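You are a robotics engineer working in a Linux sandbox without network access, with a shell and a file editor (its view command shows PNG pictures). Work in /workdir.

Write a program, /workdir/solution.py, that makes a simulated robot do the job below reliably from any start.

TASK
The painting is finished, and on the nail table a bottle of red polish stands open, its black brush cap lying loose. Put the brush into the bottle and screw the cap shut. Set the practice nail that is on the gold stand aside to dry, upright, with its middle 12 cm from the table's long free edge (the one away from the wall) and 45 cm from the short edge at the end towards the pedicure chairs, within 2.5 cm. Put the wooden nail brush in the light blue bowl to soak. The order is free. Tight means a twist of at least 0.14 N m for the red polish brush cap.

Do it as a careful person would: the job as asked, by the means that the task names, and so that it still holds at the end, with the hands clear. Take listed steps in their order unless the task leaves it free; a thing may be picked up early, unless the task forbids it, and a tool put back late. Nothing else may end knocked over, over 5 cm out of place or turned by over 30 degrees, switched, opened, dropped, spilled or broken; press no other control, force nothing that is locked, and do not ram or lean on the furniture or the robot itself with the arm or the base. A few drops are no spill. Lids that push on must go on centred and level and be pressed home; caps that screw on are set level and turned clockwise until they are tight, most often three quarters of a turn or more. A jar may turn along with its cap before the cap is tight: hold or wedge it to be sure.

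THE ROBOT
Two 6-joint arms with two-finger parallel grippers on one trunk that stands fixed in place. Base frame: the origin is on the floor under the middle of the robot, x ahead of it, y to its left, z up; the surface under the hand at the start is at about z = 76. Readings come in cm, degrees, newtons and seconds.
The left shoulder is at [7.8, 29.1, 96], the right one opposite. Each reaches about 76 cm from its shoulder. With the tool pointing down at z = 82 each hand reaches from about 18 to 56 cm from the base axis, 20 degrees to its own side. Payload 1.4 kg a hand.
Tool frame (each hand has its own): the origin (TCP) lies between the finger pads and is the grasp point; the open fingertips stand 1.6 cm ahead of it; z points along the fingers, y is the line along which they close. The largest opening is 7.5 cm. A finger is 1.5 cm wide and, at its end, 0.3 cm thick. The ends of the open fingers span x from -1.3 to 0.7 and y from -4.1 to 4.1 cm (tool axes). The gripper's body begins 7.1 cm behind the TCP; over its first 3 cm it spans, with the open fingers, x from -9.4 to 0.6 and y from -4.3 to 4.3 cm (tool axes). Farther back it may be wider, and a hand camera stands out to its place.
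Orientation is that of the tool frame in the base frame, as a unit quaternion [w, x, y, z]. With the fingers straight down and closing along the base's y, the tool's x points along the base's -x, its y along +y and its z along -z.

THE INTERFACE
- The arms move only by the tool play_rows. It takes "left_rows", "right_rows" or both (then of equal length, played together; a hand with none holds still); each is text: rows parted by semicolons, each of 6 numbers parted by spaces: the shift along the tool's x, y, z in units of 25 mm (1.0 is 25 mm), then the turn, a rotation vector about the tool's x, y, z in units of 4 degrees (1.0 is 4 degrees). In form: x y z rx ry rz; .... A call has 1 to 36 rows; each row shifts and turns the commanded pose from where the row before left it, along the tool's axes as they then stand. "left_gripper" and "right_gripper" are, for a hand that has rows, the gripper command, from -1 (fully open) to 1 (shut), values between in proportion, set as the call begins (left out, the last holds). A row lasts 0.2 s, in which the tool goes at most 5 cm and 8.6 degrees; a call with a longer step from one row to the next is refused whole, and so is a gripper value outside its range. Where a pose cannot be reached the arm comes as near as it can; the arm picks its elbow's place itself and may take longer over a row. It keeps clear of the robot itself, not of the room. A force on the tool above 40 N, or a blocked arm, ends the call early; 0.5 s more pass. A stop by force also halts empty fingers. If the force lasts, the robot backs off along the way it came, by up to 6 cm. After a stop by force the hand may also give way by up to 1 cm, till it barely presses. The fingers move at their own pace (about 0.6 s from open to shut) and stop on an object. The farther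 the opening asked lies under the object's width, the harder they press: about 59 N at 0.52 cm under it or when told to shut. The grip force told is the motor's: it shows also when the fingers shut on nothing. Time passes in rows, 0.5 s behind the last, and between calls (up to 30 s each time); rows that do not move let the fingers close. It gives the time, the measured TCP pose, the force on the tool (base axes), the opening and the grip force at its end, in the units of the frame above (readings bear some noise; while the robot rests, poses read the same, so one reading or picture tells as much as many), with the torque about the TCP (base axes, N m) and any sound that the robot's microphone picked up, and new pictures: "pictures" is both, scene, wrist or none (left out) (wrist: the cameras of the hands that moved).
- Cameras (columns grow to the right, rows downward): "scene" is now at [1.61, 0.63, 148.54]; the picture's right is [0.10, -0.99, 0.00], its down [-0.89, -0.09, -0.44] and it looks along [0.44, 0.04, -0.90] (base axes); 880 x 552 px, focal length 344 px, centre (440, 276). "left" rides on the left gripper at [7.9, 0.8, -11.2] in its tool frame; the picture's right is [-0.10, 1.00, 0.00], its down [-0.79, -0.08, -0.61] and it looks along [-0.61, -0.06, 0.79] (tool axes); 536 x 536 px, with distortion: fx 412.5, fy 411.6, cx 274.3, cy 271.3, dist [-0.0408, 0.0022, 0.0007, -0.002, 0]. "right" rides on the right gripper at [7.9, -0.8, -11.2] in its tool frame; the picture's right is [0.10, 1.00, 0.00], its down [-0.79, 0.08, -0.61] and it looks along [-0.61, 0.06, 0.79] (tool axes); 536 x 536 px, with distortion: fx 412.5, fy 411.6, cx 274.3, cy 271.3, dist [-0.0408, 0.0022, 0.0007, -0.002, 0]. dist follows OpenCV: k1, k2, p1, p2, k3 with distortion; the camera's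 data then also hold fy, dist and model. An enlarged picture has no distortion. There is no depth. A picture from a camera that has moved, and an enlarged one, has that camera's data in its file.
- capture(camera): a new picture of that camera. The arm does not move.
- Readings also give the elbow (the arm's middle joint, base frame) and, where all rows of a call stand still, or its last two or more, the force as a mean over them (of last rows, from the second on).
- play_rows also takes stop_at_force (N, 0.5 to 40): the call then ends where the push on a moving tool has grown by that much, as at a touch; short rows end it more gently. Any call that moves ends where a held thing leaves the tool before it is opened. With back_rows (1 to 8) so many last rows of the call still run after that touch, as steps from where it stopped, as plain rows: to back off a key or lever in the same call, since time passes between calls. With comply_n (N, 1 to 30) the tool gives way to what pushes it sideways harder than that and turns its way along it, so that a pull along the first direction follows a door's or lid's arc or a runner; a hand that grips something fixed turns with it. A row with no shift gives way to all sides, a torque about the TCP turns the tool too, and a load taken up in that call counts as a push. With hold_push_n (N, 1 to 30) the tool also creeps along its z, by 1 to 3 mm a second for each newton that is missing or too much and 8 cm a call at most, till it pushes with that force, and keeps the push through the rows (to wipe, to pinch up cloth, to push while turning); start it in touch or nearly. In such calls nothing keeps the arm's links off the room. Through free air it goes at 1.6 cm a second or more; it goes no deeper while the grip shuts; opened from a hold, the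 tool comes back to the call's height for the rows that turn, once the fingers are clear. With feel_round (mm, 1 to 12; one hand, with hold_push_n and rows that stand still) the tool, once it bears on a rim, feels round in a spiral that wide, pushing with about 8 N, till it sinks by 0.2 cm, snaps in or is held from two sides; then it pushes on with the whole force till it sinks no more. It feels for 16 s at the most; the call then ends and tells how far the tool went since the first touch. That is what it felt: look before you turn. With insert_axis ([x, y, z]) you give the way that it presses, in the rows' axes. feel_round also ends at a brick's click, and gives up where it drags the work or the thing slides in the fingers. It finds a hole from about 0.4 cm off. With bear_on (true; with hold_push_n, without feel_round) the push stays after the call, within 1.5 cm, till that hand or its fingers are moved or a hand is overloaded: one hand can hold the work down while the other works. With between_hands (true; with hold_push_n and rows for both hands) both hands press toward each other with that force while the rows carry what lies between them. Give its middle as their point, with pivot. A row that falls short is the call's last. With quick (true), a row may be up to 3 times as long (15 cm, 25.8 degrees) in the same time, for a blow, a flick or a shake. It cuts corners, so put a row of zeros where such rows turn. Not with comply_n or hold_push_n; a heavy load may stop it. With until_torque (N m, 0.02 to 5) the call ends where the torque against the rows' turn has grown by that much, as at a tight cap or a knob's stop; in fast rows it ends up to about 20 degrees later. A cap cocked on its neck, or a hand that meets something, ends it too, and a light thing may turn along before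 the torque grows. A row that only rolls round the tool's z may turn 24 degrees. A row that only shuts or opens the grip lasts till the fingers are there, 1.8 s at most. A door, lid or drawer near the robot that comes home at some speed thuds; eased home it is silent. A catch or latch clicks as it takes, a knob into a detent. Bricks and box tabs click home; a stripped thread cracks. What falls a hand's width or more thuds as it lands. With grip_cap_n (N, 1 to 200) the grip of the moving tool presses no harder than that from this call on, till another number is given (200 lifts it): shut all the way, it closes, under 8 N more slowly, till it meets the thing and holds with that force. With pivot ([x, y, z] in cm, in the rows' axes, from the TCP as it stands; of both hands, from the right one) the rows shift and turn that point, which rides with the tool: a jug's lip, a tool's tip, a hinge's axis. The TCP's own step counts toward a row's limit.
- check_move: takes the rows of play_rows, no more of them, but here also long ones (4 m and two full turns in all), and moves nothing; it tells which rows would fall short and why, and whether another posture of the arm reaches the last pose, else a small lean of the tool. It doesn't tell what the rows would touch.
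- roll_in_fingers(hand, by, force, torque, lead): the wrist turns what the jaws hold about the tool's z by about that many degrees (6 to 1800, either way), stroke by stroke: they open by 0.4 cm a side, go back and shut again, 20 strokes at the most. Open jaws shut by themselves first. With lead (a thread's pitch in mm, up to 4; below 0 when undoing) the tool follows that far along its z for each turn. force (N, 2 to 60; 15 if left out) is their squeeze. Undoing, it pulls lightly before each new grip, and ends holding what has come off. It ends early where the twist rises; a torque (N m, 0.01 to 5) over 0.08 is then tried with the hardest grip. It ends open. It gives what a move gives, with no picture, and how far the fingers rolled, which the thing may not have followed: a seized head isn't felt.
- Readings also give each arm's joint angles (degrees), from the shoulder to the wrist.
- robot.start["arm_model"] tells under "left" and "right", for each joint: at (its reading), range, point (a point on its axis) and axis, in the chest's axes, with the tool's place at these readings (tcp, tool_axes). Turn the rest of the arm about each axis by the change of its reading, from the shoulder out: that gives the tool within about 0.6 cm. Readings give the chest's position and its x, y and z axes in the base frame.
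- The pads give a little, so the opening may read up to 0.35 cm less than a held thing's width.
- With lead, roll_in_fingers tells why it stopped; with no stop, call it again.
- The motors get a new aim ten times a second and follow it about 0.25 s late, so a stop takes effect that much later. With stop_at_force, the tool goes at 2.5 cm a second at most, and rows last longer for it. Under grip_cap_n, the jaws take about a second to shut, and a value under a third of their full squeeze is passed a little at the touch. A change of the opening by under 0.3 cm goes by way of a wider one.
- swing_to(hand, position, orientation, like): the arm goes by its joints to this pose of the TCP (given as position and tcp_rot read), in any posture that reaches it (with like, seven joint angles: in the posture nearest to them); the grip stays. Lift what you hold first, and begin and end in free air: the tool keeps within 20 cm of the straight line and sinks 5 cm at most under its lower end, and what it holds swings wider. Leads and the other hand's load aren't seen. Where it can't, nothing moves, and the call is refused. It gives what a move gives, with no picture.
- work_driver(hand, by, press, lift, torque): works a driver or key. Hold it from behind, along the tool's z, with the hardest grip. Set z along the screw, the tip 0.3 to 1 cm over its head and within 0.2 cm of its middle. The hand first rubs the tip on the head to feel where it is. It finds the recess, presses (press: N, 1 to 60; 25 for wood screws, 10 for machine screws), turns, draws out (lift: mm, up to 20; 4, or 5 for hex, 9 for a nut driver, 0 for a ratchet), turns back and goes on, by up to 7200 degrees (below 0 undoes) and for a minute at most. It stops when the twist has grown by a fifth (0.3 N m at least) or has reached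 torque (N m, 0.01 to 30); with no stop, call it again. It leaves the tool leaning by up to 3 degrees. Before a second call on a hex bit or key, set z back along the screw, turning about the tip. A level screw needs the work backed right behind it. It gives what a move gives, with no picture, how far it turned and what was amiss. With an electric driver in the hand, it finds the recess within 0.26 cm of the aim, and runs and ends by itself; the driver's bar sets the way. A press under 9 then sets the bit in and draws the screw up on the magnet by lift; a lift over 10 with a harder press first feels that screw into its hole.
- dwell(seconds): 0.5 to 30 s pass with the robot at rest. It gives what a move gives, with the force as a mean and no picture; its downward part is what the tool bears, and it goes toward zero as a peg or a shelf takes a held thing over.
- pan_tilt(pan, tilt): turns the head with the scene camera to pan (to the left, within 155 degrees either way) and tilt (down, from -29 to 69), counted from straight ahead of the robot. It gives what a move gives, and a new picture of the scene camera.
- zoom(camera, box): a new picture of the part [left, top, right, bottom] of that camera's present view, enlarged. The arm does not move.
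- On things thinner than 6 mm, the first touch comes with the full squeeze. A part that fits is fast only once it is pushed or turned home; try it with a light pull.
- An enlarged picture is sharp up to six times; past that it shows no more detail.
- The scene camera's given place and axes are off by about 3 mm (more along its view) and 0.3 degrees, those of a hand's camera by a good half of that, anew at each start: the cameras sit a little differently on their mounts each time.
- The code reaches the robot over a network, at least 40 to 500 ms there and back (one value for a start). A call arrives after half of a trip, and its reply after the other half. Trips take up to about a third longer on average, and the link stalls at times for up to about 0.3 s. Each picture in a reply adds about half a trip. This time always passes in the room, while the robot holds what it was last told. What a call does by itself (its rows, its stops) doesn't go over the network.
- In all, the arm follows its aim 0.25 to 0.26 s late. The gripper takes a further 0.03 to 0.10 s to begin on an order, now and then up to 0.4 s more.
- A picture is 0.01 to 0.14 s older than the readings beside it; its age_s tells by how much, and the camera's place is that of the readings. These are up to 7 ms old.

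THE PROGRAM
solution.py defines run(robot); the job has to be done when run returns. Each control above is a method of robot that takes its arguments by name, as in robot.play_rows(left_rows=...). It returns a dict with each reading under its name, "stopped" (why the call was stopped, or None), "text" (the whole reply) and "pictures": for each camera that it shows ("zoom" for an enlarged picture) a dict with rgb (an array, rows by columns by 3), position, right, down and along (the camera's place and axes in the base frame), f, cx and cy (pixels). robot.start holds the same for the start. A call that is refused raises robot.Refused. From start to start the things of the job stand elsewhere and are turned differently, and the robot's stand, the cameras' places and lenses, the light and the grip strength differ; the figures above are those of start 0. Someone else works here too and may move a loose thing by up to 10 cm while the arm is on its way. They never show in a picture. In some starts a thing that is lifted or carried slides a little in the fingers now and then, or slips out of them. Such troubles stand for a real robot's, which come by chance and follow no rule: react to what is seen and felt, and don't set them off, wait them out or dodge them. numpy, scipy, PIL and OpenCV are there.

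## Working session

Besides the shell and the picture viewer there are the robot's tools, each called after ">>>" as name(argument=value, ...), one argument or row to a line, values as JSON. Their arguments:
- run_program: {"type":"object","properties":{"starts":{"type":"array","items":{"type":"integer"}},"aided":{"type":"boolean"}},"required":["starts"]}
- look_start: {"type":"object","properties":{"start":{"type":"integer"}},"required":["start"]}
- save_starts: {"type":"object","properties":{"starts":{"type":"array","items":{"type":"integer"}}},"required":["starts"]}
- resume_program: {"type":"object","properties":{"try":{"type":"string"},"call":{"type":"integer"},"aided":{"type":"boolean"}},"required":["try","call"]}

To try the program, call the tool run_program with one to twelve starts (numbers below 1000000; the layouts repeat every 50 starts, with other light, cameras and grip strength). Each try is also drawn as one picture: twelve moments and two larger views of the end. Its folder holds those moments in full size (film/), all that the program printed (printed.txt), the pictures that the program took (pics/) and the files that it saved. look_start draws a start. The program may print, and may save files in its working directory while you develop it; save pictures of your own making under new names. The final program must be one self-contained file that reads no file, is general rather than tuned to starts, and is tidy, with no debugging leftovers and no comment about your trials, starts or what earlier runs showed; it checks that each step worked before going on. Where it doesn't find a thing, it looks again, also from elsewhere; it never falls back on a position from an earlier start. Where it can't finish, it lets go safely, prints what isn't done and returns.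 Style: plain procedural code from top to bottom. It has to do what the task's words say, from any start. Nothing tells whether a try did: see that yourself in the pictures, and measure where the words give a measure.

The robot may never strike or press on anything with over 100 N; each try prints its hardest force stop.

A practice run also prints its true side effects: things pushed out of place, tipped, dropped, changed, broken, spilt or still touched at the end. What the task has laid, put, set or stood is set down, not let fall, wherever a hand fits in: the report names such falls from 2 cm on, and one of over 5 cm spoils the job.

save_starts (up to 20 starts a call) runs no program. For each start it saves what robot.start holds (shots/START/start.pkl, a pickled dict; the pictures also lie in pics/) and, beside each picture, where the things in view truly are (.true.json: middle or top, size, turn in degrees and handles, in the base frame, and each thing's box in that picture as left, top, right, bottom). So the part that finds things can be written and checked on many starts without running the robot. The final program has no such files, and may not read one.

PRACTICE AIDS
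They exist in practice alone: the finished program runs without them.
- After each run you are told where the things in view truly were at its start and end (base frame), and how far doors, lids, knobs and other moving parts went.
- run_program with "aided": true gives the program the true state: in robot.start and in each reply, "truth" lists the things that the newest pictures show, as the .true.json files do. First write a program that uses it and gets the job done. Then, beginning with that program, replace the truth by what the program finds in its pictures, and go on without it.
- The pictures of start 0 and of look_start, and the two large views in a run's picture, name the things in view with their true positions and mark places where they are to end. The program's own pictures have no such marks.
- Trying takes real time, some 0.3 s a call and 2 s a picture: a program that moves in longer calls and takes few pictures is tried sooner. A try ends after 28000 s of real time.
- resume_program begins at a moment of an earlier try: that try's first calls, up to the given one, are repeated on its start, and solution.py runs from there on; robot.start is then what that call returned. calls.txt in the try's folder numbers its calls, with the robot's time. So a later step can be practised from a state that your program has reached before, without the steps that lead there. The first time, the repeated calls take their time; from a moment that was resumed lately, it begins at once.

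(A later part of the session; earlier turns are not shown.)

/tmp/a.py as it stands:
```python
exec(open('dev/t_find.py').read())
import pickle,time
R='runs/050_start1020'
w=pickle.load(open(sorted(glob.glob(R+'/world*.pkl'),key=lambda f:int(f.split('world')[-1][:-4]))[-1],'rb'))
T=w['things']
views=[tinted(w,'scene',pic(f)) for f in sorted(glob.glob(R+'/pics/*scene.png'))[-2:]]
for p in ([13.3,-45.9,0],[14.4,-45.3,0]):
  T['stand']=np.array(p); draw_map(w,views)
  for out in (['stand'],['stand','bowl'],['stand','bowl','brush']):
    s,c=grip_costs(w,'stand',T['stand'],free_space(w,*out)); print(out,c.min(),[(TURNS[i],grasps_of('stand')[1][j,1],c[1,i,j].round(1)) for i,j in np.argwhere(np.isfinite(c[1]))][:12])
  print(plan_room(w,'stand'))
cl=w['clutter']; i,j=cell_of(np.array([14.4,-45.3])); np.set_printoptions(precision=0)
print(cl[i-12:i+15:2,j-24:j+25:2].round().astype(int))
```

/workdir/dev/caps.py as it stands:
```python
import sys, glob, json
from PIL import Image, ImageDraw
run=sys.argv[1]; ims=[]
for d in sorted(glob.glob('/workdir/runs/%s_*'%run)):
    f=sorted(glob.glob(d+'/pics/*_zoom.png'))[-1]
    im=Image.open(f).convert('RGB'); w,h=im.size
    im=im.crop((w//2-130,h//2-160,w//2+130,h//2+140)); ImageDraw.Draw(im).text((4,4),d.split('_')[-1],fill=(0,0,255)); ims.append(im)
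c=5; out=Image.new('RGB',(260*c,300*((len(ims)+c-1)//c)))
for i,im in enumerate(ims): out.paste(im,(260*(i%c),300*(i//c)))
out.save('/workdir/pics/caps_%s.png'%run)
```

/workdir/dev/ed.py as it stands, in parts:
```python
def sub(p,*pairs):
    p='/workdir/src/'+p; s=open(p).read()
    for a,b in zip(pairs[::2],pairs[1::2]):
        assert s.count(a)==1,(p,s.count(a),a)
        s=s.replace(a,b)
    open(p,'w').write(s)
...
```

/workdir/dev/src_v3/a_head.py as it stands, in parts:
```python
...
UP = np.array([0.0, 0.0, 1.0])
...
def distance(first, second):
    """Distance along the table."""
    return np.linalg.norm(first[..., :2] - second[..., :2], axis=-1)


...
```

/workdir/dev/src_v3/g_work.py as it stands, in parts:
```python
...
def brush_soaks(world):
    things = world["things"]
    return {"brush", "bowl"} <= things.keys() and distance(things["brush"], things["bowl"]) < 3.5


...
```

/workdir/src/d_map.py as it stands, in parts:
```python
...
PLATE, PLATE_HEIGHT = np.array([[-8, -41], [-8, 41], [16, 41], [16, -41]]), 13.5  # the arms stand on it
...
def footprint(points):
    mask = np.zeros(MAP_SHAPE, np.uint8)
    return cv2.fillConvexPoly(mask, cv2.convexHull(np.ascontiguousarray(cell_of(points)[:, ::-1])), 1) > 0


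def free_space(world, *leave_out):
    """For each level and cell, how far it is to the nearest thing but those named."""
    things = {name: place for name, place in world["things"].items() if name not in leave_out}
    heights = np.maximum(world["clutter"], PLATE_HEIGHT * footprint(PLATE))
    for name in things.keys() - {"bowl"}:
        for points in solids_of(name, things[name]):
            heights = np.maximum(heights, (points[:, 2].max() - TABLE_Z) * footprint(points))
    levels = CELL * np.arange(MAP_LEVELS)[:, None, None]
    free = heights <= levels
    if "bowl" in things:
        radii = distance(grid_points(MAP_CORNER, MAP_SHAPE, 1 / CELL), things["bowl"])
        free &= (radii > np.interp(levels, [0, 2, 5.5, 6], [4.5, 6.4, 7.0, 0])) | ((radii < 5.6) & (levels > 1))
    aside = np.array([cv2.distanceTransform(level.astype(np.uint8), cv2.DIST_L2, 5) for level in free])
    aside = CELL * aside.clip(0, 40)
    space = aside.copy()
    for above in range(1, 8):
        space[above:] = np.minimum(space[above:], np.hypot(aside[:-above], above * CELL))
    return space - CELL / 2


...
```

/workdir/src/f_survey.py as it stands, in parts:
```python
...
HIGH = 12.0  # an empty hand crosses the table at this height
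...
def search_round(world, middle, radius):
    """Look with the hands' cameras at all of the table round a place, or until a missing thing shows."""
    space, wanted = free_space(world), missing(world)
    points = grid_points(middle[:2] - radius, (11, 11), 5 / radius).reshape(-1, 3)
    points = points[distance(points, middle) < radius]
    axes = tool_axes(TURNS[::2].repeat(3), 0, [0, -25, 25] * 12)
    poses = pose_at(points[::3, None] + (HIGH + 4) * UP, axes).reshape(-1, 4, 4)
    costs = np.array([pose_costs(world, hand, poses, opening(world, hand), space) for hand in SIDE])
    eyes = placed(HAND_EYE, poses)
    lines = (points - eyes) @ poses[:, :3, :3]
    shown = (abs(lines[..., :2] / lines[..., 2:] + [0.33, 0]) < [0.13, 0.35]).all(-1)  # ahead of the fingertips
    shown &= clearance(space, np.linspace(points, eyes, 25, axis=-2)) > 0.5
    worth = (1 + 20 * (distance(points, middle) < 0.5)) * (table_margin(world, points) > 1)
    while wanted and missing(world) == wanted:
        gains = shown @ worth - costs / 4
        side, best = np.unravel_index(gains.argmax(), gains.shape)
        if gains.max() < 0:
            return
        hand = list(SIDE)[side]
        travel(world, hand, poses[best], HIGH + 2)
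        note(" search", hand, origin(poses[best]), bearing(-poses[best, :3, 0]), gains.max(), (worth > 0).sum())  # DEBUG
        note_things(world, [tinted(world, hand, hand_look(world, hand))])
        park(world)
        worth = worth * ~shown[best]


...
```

```bash
cd /workdir; grep -v "^look" runs/051_start1020/log.txt | cut -c1-260
```

```text
 search right [24.3 -37.6 92.] -30.00 49.51 71
 search right [29.1 -42.4 92.] -30.00 19.53 41
 search right [14.7 -44.8 92.] 180.00 11.99 21
survey | pink bottle [41.8 -41.8] [1.41] | coral bottle [41.1 -51.] [1.37] | capped bottle [41. -23.6] [1.14 2.42] | brush [65.1 -16.9] [1.33] | bowl [5.6 -49.8] [1.] | stand [14.4 -45.2] [1.3] missing []
plan brush inf 14.86 [inf 5.5] [inf 3.98]
 relay right [-15. 51. -12. 0.] [30. -40. 76.] 5.65
   bare brush 0.55
  again brush [0.81 1.31 0.02] [0.49]
SETBACK 1118.00 the brush is not where it was seen
 search right [24.03 -40.39 92.] -60.00 41.16 72
 search right [19.23 -49.99 92.] -30.00 11.54 50
 search right [12.03 -49.99 92.] 150.00 6.20 38
survey | stand [13.4 -45.8] [0.99] missing []
plan brush inf 16.33 [inf 6.93] [inf 4.1]
 relay right [-15. 45. -12. 2.5] [30. -35. 76.] 5.77
   bare brush 0.45
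  again brush [0.14 -1.51 -0.67] [0.89]
SETBACK 1196.40 the brush is not where it was seen
 search right [18.18 -50.57 92.] -150.00 37.53 72
survey missing []
 room bowl [-3.7 0. 0.] 1.58 4.35
   bare brush 0.55
   bare brush 0.45
  again bowl [-0.02 -0.09 -6.48] [0.96]
 grip bowl 1.19 [0.05 0.3 -0.41] [-0.7, -1.2, 0.8]
 eased bowl [0.71 -0.06 0.34] [0.08 -0.08 0.31] None
 search right [13.35 -50.71 92.] -30.00 39.03 72
survey | bowl [2.1 -50.2] [0.56] missing []
 direct stand right [0. -15. 0. 0.] 4.76
   bare brush 0.45
STOP right None ["right hand out of reach, approached as far as the arm can: row 2 (row 2: the arm would meet the robot's body; short by 0.4 cm and 0.0 degrees)"] [-54.6 13.3 121. 65.1 94. -11.4]
SETBACK 1306.20 the right arm stopped short (out of reach)
 search right [13.33 -50.72 92.] -30.00 40.00 72
survey missing []
 direct stand right [0. -15. 0. 0.] 6.04
   bare brush 0.55
STOP right None ["right hand out of reach, approached as far as the arm can: row 3 (row 3: the arm would meet the robot's body; short by 1.2 cm and 0.0 degrees)"] [-50.4 10.3 123.9 64.3 96.3 -20.6]
SETBACK 1356.60 the right arm stopped short (out of reach)
 search right [13.34 -50.73 92.] -30.00 39.99 72
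survey missing []
plan brush inf 17.65 [inf 8.1] [inf 4.05]
 relay right [-30. 45. -12. 0.] [50. -15. 76.] 5.73
   bare brush 0.55
   bare brush 0.45
  again brush [-0.03 -0.79 0.52] [0.65]
 grip brush 3.69 [0.21 0.27 0.04] [-3.0, -0.4, 1.9]
  travel right 2.00 2.00
 down [-0.1 0.02 0.3]
 search right [13.34 -50.73 92.] -30.00 40.00 72
survey | brush [49.5 -14.8] [1.56] missing []
 direct brush right [0. 15. 0. 0.] 6.05
  again brush [0.33 0.11 3.09] [0.78]
 grip brush 3.56 [-0.06 -0.05 -0.32] [-3.5, -0.9, 1.3]
  travel right 7.50 9.47
 down [0.1 -0.05 0.76]
 search right [13.36 -50.73 92.] -30.00 40.00 71
survey | brush [-2.3 -51.7] [0.6] missing []
plan brush inf 23.13 [inf 14.63] [inf 4.05]
 relay right [-30. 0. 24. 0.] [5. -70. 76.] 5.73
   bare brush 1.08
SETBACK 1553.80 the brush is no longer where it was
 search right [13.36 -50.72 92.] -30.00 38.99 71
survey missing []
plan brush inf 23.28 [inf 14.79] [inf 4.04]
 relay right [-30. -15. 24. 0.] [5. -70. 76.] 5.71
   bare brush 1.08
   bare brush 0.94
  again brush [-0.67 0.65 -0.22] [0.31]
SETBACK 1612.10 the fingers do not get down round the brush
 search right [13.36 -50.73 92.] -30.00 37.99 72
survey | brush [3.6 -50.6] [1.15] | bowl [4.1 -49.4] [0.96] missing []
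plan stand inf inf [inf inf] [1.58 1.58]
SETBACK 1652.60 neither hand can get at the stand
 search right [13.25 -50.77 92.] -30.00 37.98 72
survey missing []
plan stand inf inf [inf inf] [1.58 1.58]
SETBACK 1686.90 neither hand can get at the stand
 search right [13.26 -50.78 92.] -30.00 37.98 71
 search right [18.06 -50.78 92.] -60.00 12.53 52
survey missing []
END None
```

```bash
cd /workdir; cat > /tmp/e.py <<'E'
exec(open('/workdir/dev/ed.py').read())
sub('d_map.py','''np.maximum(world["clutter"], PLATE_HEIGHT * footprint(PLATE))''','''np.maximum(world["clutter"], (PLATE_HEIGHT + 1.5) * footprint(PLATE))''')
sub('f_survey.py','(HIGH + 4) * UP','(HIGH + 6) * UP')
sub('g_work.py','distance(things["brush"], things["bowl"]) < 3.5','distance(things["brush"], things["bowl"]) < 5')
E
python3 /tmp/e.py; python3 /tmp/a.py | sed 's/np.float64//g' | grep  "room\|stand" | cut -c1-250; dev/mk.sh
```

```text
['stand'] inf []
['stand', 'bowl'] 4.833333333333333 [((330.0), (-15.0), (4.8))]
['stand', 'bowl', 'brush'] 4.833333333333333 [((210.0), (-15.0), (4.9)), ((330.0), (-15.0), (4.8))]
 room bowl [-3.7 0. 0.] 2.93 7.76
['stand'] inf []
['stand', 'bowl'] 7.5000003178914385 [((330.0), (-15.0), (7.5))]
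['stand', 'bowl', 'brush'] 7.5000003178914385 [((330.0), (-15.0), (7.5))]
 room bowl [-3.7 0. 0.] 2.93 10.43
```

>>> run_program(
  starts=[1094,1033,1034,1035,1036,1037,1038,1039,1040,1041,1042,1043],
)

```text
start 1094: the program ran to its end; ended at 472 s after 303 calls; force stops 0; side effects: none; picture: runs/052_start1094/film.png
truly, at the start (base frame, cm): red polish middle [38.0, 7.2, 78.4], turned 11.0 degrees; practice nail on the gold stand middle [49.8, 4.3, 77.3], turned 91.0 degrees; nail table top [60.5, -2.5, 76.0], turned 0.0 degrees; nail brush middle [49.1, 21.9, 77.7], turned -71.0 degrees; soak bowl middle [34.0, -10.4, 78.8], turned 90.0 degrees; red polish brush cap middle [40.9, -6.0, 77.1], turned 16.0 degrees; pink polish brush cap middle [55.0, 5.0, 80.2], turned -90.0 degrees; pink polish middle [55.0, 5.0, 78.4], turned -90.0 degrees; coral polish brush cap middle [61.0, -2.0, 80.2], turned -70.0 degrees; practice nail on the grey stand middle [54.7, -18.5, 77.3], turned 0.0 degrees; coral polish middle [61.0, -2.0, 78.4], turned -70.0 degrees; nail lamp key middle [71.0, 25.0, 85.9], slid to -0.0 (shut 0.0, open 0.2); practice nail on the black stand middle [55.9, -26.0, 77.3], turned 0.0 degrees
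truly, at the end (base frame, cm): red polish middle [39.4, 6.9, 78.4], turned 6.0 degrees; practice nail on the gold stand middle [35.4, 24.6, 77.3], turned 117.0 degrees; nail table top [60.5, -2.5, 76.0], turned 0.0 degrees; nail brush middle [32.2, -11.4, 79.4], turned -71.0 degrees; soak bowl middle [32.3, -11.4, 78.8], turned 103.0 degrees
truly, parts that move: nail lamp key slides from 0 (shut) to 2 (open) mm: -0 at the start, -0 to -0 on the way, -0 at the end; sanitiser spray trigger turns from 0 (shut) to 20 (open) degrees: -0 at the start, -0 to -0 on the way, -0 at the end
The cap is tight after 372 degrees, at 0.60 N m.
All three jobs are done.

start 1033: the program ran to its end; ended at 498 s after 337 calls; force stops 0; side effects: none; picture: runs/052_start1033/film.png
truly, at the start (base frame, cm): red polish middle [35.0, -3.2, 78.4], turned 4.0 degrees; practice nail on the gold stand middle [56.4, -18.9, 77.3], turned 180.0 degrees; nail table top [65.5, -12.5, 76.0], turned 0.0 degrees; nail brush middle [64.0, 22.4, 77.7], turned 45.0 degrees; soak bowl middle [34.5, -20.7, 78.8], turned -90.0 degrees; red polish brush cap middle [45.3, -15.1, 77.1], turned 0.0 degrees; pink polish brush cap middle [60.0, -5.0, 80.2], turned -90.0 degrees; pink polish middle [60.0, -5.0, 78.4], turned -90.0 degrees; coral polish brush cap middle [66.0, -12.0, 80.2], turned -70.0 degrees; practice nail on the grey stand middle [59.7, -28.5, 77.3], turned 0.0 degrees; coral polish middle [66.0, -12.0, 78.4], turned -70.0 degrees
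truly, at the end (base frame, cm): red polish middle [35.7, -2.6, 78.4], turned -47.0 degrees; practice nail on the gold stand middle [40.0, 15.8, 77.3], turned -106.0 degrees; nail table top [65.5, -12.5, 76.0], turned 0.0 degrees; nail brush middle [34.9, -21.1, 79.3], turned -45.0 degrees; soak bowl middle [34.6, -20.8, 78.8], turned -91.0 degrees
truly, parts that move: nail lamp key slides from 0 (shut) to 2 (open) mm: -0 at the start, -0 to -0 on the way, -0 at the end; massage lotion pump slides from 0 (shut) to 13 (open) mm: -0 at the start, -0 to -0 on the way, -0 at the end
The cap is tight after 392 degrees, at 0.64 N m.
All three jobs are done.

start 1034: the program ran to its end; ended at 587 s after 368 calls; force stops 0; side effects: none; picture: runs/052_start1034/film.png
truly, at the start (base frame, cm): red polish middle [40.9, 14.0, 78.4], turned 110.0 degrees; practice nail on the gold stand middle [64.8, -2.3, 77.3], turned 127.0 degrees; nail table top [72.8, 5.7, 76.0], turned 45.0 degrees; nail brush middle [45.0, 28.1, 77.7], turned 60.0 degrees; soak bowl middle [61.6, -28.2, 78.8], turned -35.0 degrees; nail lamp key middle [60.8, 32.5, 85.9], slid to -0.0 (shut 0.0, open 0.2); yellow hand towel middle [35.7, 47.3, 76.3], its own corners [[35.4, 25.8, 76.3], [55.8, 45.4, 76.3], [36.5, 66.8, 76.3], [16.1, 47.2, 76.3]], 100% lying open; pink polish brush cap middle [63.6, 7.1, 80.2], turned -45.0 degrees; red polish brush cap middle [60.4, -10.5, 77.1], turned 45.0 degrees; pink polish middle [63.6, 7.1, 78.4], turned -45.0 degrees; nail lamp middle [63.6, 35.4, 80.8], turned 45.0 degrees
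truly, at the end (base frame, cm): red polish middle [41.0, 14.2, 78.4], turned 126.0 degrees; practice nail on the gold stand middle [35.4, 7.2, 77.3], turned 145.0 degrees; nail table top [72.8, 5.7, 76.0], turned 45.0 degrees; nail brush middle [61.7, -27.9, 79.4], turned -4.0 degrees; soak bowl middle [61.6, -28.2, 78.8], turned -35.0 degrees
truly, parts that move: nail lamp key slides from 0 (shut) to 2 (open) mm: -0 at the start, -0 to -0 on the way, -0 at the end; massage lotion pump slides from 0 (shut) to 13 (open) mm: -0 at the start, -0 to -0 on the way, -0 at the end
The cap is tight after 365 degrees, at 0.61 N m.
All three jobs are done.

start 1035: the program ran to its end; ended at 682 s after 349 calls; force stops 0; side effects: none; picture: runs/052_start1035/film.png
truly, at the start (base frame, cm): red polish middle [46.0, 12.9, 78.4], turned -169.0 degrees; practice nail on the gold stand middle [56.4, 3.0, 77.3], turned 49.0 degrees; nail table top [65.8, 12.7, 76.0], turned 45.0 degrees; nail brush middle [54.2, 20.7, 77.7], turned -115.0 degrees; soak bowl middle [62.6, -22.0, 78.8], turned -141.0 degrees; pink polish brush cap middle [56.6, 14.1, 80.2], turned -45.0 degrees; pink polish middle [56.6, 14.1, 78.4], turned -45.0 degrees; red polish brush cap middle [53.3, -3.4, 77.1], turned 45.0 degrees; nail lamp middle [56.6, 42.4, 80.8], turned 45.0 degrees; coral polish brush cap middle [65.8, 13.4, 80.2], turned -25.0 degrees; yellow hand towel middle [28.7, 54.4, 76.3], its own corners [[28.3, 32.9, 76.3], [48.7, 52.5, 76.3], [29.5, 73.9, 76.3], [9.1, 54.3, 76.3]], 100% lying open; coral polish middle [65.8, 13.4, 78.4], turned -25.0 degrees
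truly, at the end (base frame, cm): red polish middle [45.9, 12.7, 78.4], turned -169.0 degrees; practice nail on the gold stand middle [28.7, 14.2, 77.3], turned -43.0 degrees; nail table top [65.8, 12.7, 76.0], turned 45.0 degrees; nail brush middle [62.8, -22.0, 79.4], turned 176.0 degrees; soak bowl middle [62.6, -22.0, 78.8], turned -141.0 degrees
truly, parts that move: nail lamp key slides from 0 (shut) to 2 (open) mm: -0 at the start, -0 to -0 on the way, -0 at the end; massage lotion pump slides from 0 (shut) to 13 (open) mm: -0 at the start, -0 to -0 on the way, -0 at the end; dial turns from 0 (shut) to 355 (open) degrees: 0 at the start, 0 to 0 on the way, 0 at the end
The cap is tight after 370 degrees, at 0.60 N m.
All three jobs are done.

start 1036: the program ran to its end; ended at 622 s after 360 calls; force stops 0; side effects: none; picture: runs/052_start1036/film.png
truly, at the start (base frame, cm): red polish middle [43.1, 5.5, 78.4], turned 100.0 degrees; practice nail on the gold stand middle [63.9, 2.7, 77.3], turned 179.0 degrees; nail table top [65.8, 12.7, 76.0], turned 45.0 degrees; nail brush middle [36.8, 18.6, 77.7], turned 128.0 degrees; soak bowl middle [63.2, -23.5, 78.8], turned -139.0 degrees; pink polish brush cap middle [56.6, 14.1, 80.2], turned -45.0 degrees; pink polish middle [56.6, 14.1, 78.4], turned -45.0 degrees; nail lamp key middle [53.7, 39.6, 85.9], slid to -0.0 (shut 0.0, open 0.2); red polish brush cap middle [53.3, -3.4, 77.1], turned 45.0 degrees; coral polish brush cap middle [65.8, 13.4, 80.2], turned -25.0 degrees; nail lamp middle [56.6, 42.4, 80.8], turned 45.0 degrees; coral polish middle [65.8, 13.4, 78.4], turned -25.0 degrees; yellow hand towel middle [28.7, 54.4, 76.3], its own corners [[28.3,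 32.9, 76.3], [48.7, 52.5, 76.3], [29.5, 73.9, 76.3], [9.1, 54.3, 76.3]], 100% lying open
truly, at the end (base frame, cm): red polish middle [43.4, 6.1, 78.4], turned 93.0 degrees; practice nail on the gold stand middle [29.1, 14.1, 77.3], turned -179.0 degrees; nail table top [65.8, 12.7, 76.0], turned 45.0 degrees; nail brush middle [63.2, -23.5, 79.4], turned 152.0 degrees; soak bowl middle [63.2, -23.5, 78.8], turned -139.0 degrees
truly, parts that move: nail lamp key slides from 0 (shut) to 2 (open) mm: -0 at the start, -0 to -0 on the way, -0 at the end; massage lotion pump slides from 0 (shut) to 13 (open) mm: -0 at the start, -0 to -0 on the way, -0 at the end; dial turns from 0 (shut) to 355 (open) degrees: 0 at the start, 0 to 0 on the way, 0 at the end
The cap is tight after 380 degrees, at 0.62 N m.
Setback in putting the nail brush in the bowl: the brush is no longer where it was.
Setback in setting the practice nail aside: the right arm stopped short (stopped in row 7 (right hand): the held thing left the tool).
All three jobs are done.

start 1037: the program ran to its end; ended at 577 s after 291 calls; force stops 0; side effects: none; picture: runs/052_start1037/film.png
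truly, at the start (base frame, cm): red polish middle [41.5, 12.3, 78.4], turned -103.0 degrees; practice nail on the gold stand middle [51.8, -2.6, 77.3], turned 80.0 degrees; nail table top [65.5, -7.5, 76.0], turned 0.0 degrees; nail brush middle [58.7, 27.0, 77.7], turned 107.0 degrees; soak bowl middle [40.4, -20.5, 78.8], turned -61.0 degrees; red polish brush cap middle [45.3, -10.1, 77.1], turned 0.0 degrees; pink polish brush cap middle [60.0, 0.0, 80.2], turned -90.0 degrees; pink polish middle [60.0, 0.0, 78.4], turned -90.0 degrees; practice nail on the grey stand middle [59.7, -23.5, 77.3], turned 0.0 degrees; coral polish brush cap middle [66.0, -7.0, 80.2], turned -70.0 degrees
truly, at the end (base frame, cm): red polish middle [41.1, 12.4, 78.4], turned -103.0 degrees; practice nail on the gold stand middle [39.7, 20.3, 77.3], turned -10.0 degrees; nail table top [65.5, -7.5, 76.0], turned 0.0 degrees; nail brush middle [40.6, -20.4, 79.4], turned 147.0 degrees; soak bowl middle [40.4, -20.5, 78.8], turned -61.0 degrees
truly, parts that move: nail lamp key slides from 0 (shut) to 2 (open) mm: -0 at the start, -0 to -0 on the way, -0 at the end; massage lotion pump slides from 0 (shut) to 13 (open) mm: -0 at the start, -0 to -0 on the way, -0 at the end
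The cap is tight after 370 degrees, at 0.66 N m.
All three jobs are done.

start 1038: the program ran to its end; ended at 600 s after 346 calls; force stops 0; side effects: none; picture: runs/052_start1038/film.png
truly, at the start (base frame, cm): red polish middle [52.8, 7.0, 78.4], turned -28.0 degrees; practice nail on the gold stand middle [55.3, -7.4, 77.3], turned -97.0 degrees; nail table top [65.5, -7.5, 76.0], turned 0.0 degrees; nail brush middle [53.1, 15.3, 77.7], turned -143.0 degrees; soak bowl middle [41.3, -31.4, 78.8], turned -12.0 degrees; red polish brush cap middle [45.3, -10.1, 77.1], turned 0.0 degrees; pink polish brush cap middle [60.0, 0.0, 80.2], turned -90.0 degrees; practice nail on the grey stand middle [59.7, -23.5, 77.3], turned 0.0 degrees; pink polish middle [60.0, 0.0, 78.4], turned -90.0 degrees; coral polish brush cap middle [66.0, -7.0, 80.2], turned -70.0 degrees; coral polish middle [66.0, -7.0, 78.4], turned -70.0 degrees
truly, at the end (base frame, cm): red polish middle [53.2, 7.0, 78.4], turned -10.0 degrees; practice nail on the gold stand middle [39.9, 20.7, 77.3], turned -66.0 degrees; nail table top [65.5, -7.5, 76.0], turned 0.0 degrees; nail brush middle [41.4, -31.5, 79.4], turned -5.0 degrees; soak bowl middle [41.3, -31.4, 78.8], turned -11.0 degrees
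truly, parts that move: nail lamp key slides from 0 (shut) to 2 (open) mm: -0 at the start, -0 to -0 on the way, -0 at the end
The cap is tight after 360 degrees, at 0.67 N m.
All three jobs are done.

start 1039: the program ran to its end; ended at 515 s after 336 calls; force stops 0; side effects: none; picture: runs/052_start1039/film.png
truly, at the start (base frame, cm): red polish middle [57.2, 8.5, 78.4], turned -136.0 degrees; practice nail on the gold stand middle [56.1, -17.1, 77.3], turned 66.0 degrees; nail table top [60.5, -7.5, 76.0], turned 0.0 degrees; nail brush middle [42.7, 18.6, 77.7], turned 103.0 degrees; soak bowl middle [34.2, -21.4, 78.8], turned -124.0 degrees; red polish brush cap middle [40.3, -10.1, 77.1], turned 0.0 degrees; pink polish brush cap middle [55.0, 0.0, 80.2], turned -90.0 degrees; pink polish middle [55.0, 0.0, 78.4], turned -90.0 degrees; coral polish brush cap middle [61.0, -7.0, 80.2], turned -70.0 degrees; practice nail on the grey stand middle [54.7, -23.5, 77.3], turned 0.0 degrees; coral polish middle [61.0, -7.0, 78.4], turned -70.0 degrees; practice nail on the black stand middle [55.9, -31.0, 77.3], turned 0.0 degrees
truly, at the end (base frame, cm): red polish middle [57.1, 8.5, 78.4], turned -127.0 degrees; practice nail on the gold stand middle [35.1, 20.5, 77.3], turned 50.0 degrees; nail table top [60.5, -7.5, 76.0], turned 0.0 degrees; nail brush middle [34.1, -21.7, 79.4], turned 115.0 degrees; soak bowl middle [34.2, -21.4, 78.8], turned -124.0 degrees
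truly, parts that move: nail lamp key slides from 0 (shut) to 2 (open) mm: -0 at the start, -0 to -0 on the way, -0 at the end
The cap is tight after 372 degrees, at 0.58 N m.
All three jobs are done.

start 1040: the program ran to its end; ended at 604 s after 360 calls; force stops 0; side effects: none; picture: runs/052_start1040/film.png
truly, at the start (base frame, cm): red polish middle [37.8, 14.5, 78.4], turned -40.0 degrees; practice nail on the gold stand middle [56.2, -12.1, 77.3], turned 87.0 degrees; nail table top [65.5, -7.5, 76.0], turned 0.0 degrees; nail brush middle [53.8, 12.9, 77.7], turned 178.0 degrees; soak bowl middle [42.5, -30.5, 78.8], turned -145.0 degrees; red polish brush cap middle [45.3, -10.1, 77.1], turned 0.0 degrees; pink polish brush cap middle [60.0, 0.0, 80.2], turned -90.0 degrees; pink polish middle [60.0, 0.0, 78.4], turned -90.0 degrees; practice nail on the grey stand middle [59.7, -23.5, 77.3], turned 0.0 degrees; coral polish brush cap middle [66.0, -7.0, 80.2], turned -70.0 degrees
truly, at the end (base frame, cm): red polish middle [38.4, 14.4, 78.4], turned -44.0 degrees; practice nail on the gold stand middle [39.7, 19.8, 77.3], turned 43.0 degrees; nail table top [65.5, -7.5, 76.0], turned 0.0 degrees; nail brush middle [42.4, -30.6, 79.4], turned -148.0 degrees; soak bowl middle [42.5, -30.5, 78.8], turned -145.0 degrees
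truly, parts that move: nail lamp key slides from 0 (shut) to 2 (open) mm: -0 at the start, -0 to -0 on the way, -0 at the end
The cap is tight after 367 degrees, at 0.56 N m.
Setback in putting the nail brush in the bowl: the brush is no longer where it was.
All three jobs are done.

start 1041: the program ran to its end; ended at 526 s after 278 calls; force stops 0; side effects: none; picture: runs/052_start1041/film.png
truly, at the start (base frame, cm): red polish middle [39.8, 9.4, 78.4], turned 3.0 degrees; practice nail on the gold stand middle [63.8, -8.2, 77.3], turned -162.0 degrees; nail table top [65.5, -2.5, 76.0], turned 0.0 degrees; nail brush middle [58.6, 21.6, 77.7], turned -138.0 degrees; soak bowl middle [37.7, -19.6, 78.8], turned -68.0 degrees; red polish brush cap middle [45.3, -5.1, 77.1], turned 0.0 degrees; pink polish brush cap middle [60.0, 5.0, 80.2], turned -90.0 degrees; pink polish middle [60.0, 5.0, 78.4], turned -90.0 degrees; practice nail on the grey stand middle [59.7, -18.5, 77.3], turned 0.0 degrees; coral polish brush cap middle [66.0, -2.0, 80.2], turned -70.0 degrees
truly, at the end (base frame, cm): red polish middle [39.9, 9.3, 78.4], turned 6.0 degrees; practice nail on the gold stand middle [40.2, 24.6, 77.3], turned -152.0 degrees; nail table top [65.5, -2.5, 76.0], turned 0.0 degrees; nail brush middle [37.6, -19.8, 79.3], turned 123.0 degrees; soak bowl middle [37.7, -19.6, 78.8], turned -68.0 degrees
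truly, parts that move: nail lamp key slides from 0 (shut) to 2 (open) mm: -0 at the start, -0 to -0 on the way, -0 at the end
The cap is tight after 375 degrees, at 0.59 N m.
All three jobs are done.

start 1042: the program ran to its end; ended at 511 s after 329 calls; force stops 0; side effects: none; picture: runs/052_start1042/film.png
truly, at the start (base frame, cm): red polish middle [47.0, -3.3, 78.4], turned -128.0 degrees; practice nail on the gold stand middle [63.9, -3.7, 77.3], turned 41.0 degrees; nail table top [65.8, 5.6, 76.0], turned 45.0 degrees; nail brush middle [44.7, 25.9, 77.7], turned -49.0 degrees; soak bowl middle [59.7, -30.1, 78.8], turned -90.0 degrees; pink polish brush cap middle [56.6, 7.1, 80.2], turned -45.0 degrees; red polish brush cap middle [53.3, -10.5, 77.1], turned 45.0 degrees; pink polish middle [56.6, 7.1, 78.4], turned -45.0 degrees; nail lamp key middle [53.7, 32.5, 85.9], slid to -0.0 (shut 0.0, open 0.2); coral polish brush cap middle [65.8, 6.3, 80.2], turned -25.0 degrees
truly, at the end (base frame, cm): red polish middle [47.6, -3.3, 78.4], turned -138.0 degrees; practice nail on the gold stand middle [28.3, 7.1, 77.3], turned 81.0 degrees; nail table top [65.8, 5.6, 76.0], turned 45.0 degrees; nail brush middle [59.8, -29.9, 79.4], turned -3.0 degrees; soak bowl middle [59.7, -30.1, 78.8], turned -90.0 degrees
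truly, parts that move: nail lamp key slides from 0 (shut) to 2 (open) mm: -0 at the start, -0 to -0 on the way, -0 at the end; dial turns from 0 (shut) to 355 (open) degrees: 0 at the start, 0 to 0 on the way, 0 at the end; massage lotion pump slides from 0 (shut) to 13 (open) mm: -0 at the start, -0 to -0 on the way, -0 at the end
The cap is tight after 377 degrees, at 0.62 N m.
Setback in putting the nail brush in the bowl: the brush is no longer where it was.
All three jobs are done.

start 1043: the program ran to its end; ended at 490 s after 302 calls; force stops 0; side effects: none; picture: runs/052_start1043/film.png
truly, at the start (base frame, cm): red polish middle [42.5, 6.3, 78.4], turned 13.0 degrees; practice nail on the gold stand middle [65.3, -13.2, 77.3], turned 169.0 degrees; nail brush middle [57.0, 20.2, 77.7], turned 127.0 degrees; soak bowl middle [41.4, -26.3, 78.8], turned 71.0 degrees; red polish brush cap middle [50.3, -10.1, 77.1], turned 0.0 degrees; pink polish brush cap middle [65.0, 0.0, 80.2], turned -90.0 degrees
truly, at the end (base frame, cm): red polish middle [42.5, 6.5, 78.4], turned 4.0 degrees; practice nail on the gold stand middle [44.7, 20.3, 77.3], turned -149.0 degrees; nail table top [70.5, -7.5, 76.0], turned 0.0 degrees; nail brush middle [41.8, -26.1, 79.3], turned -174.0 degrees; soak bowl middle [41.4, -26.3, 78.8], turned 71.0 degrees
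truly, parts that move: nail lamp key slides from 0 (shut) to 2 (open) mm: -0 at the start, -0 to -0 on the way, -0 at the end
The cap is tight after 375 degrees, at 0.63 N m.
All three jobs are done.
```

```bash
cd /workdir; python3 dev/caps.py 052 >/dev/null; grep -h "search\|room" runs/052_start1094/log.txt | head
```

```text
 search right [41.19 -16.87 94.] 120.00 70.45 73
 room bottle [1.85 3.2 0.] 1.58 50.92
 room bottle [0. 3.7 0.] 1.58 48.83
 room bowl [-3.2 1.85 0.] 1.58 4.13
 room bowl [-3.7 0. 0.] 1.58 3.75
 room bowl [-3.2 -1.85 0.] 1.58 3.70
```

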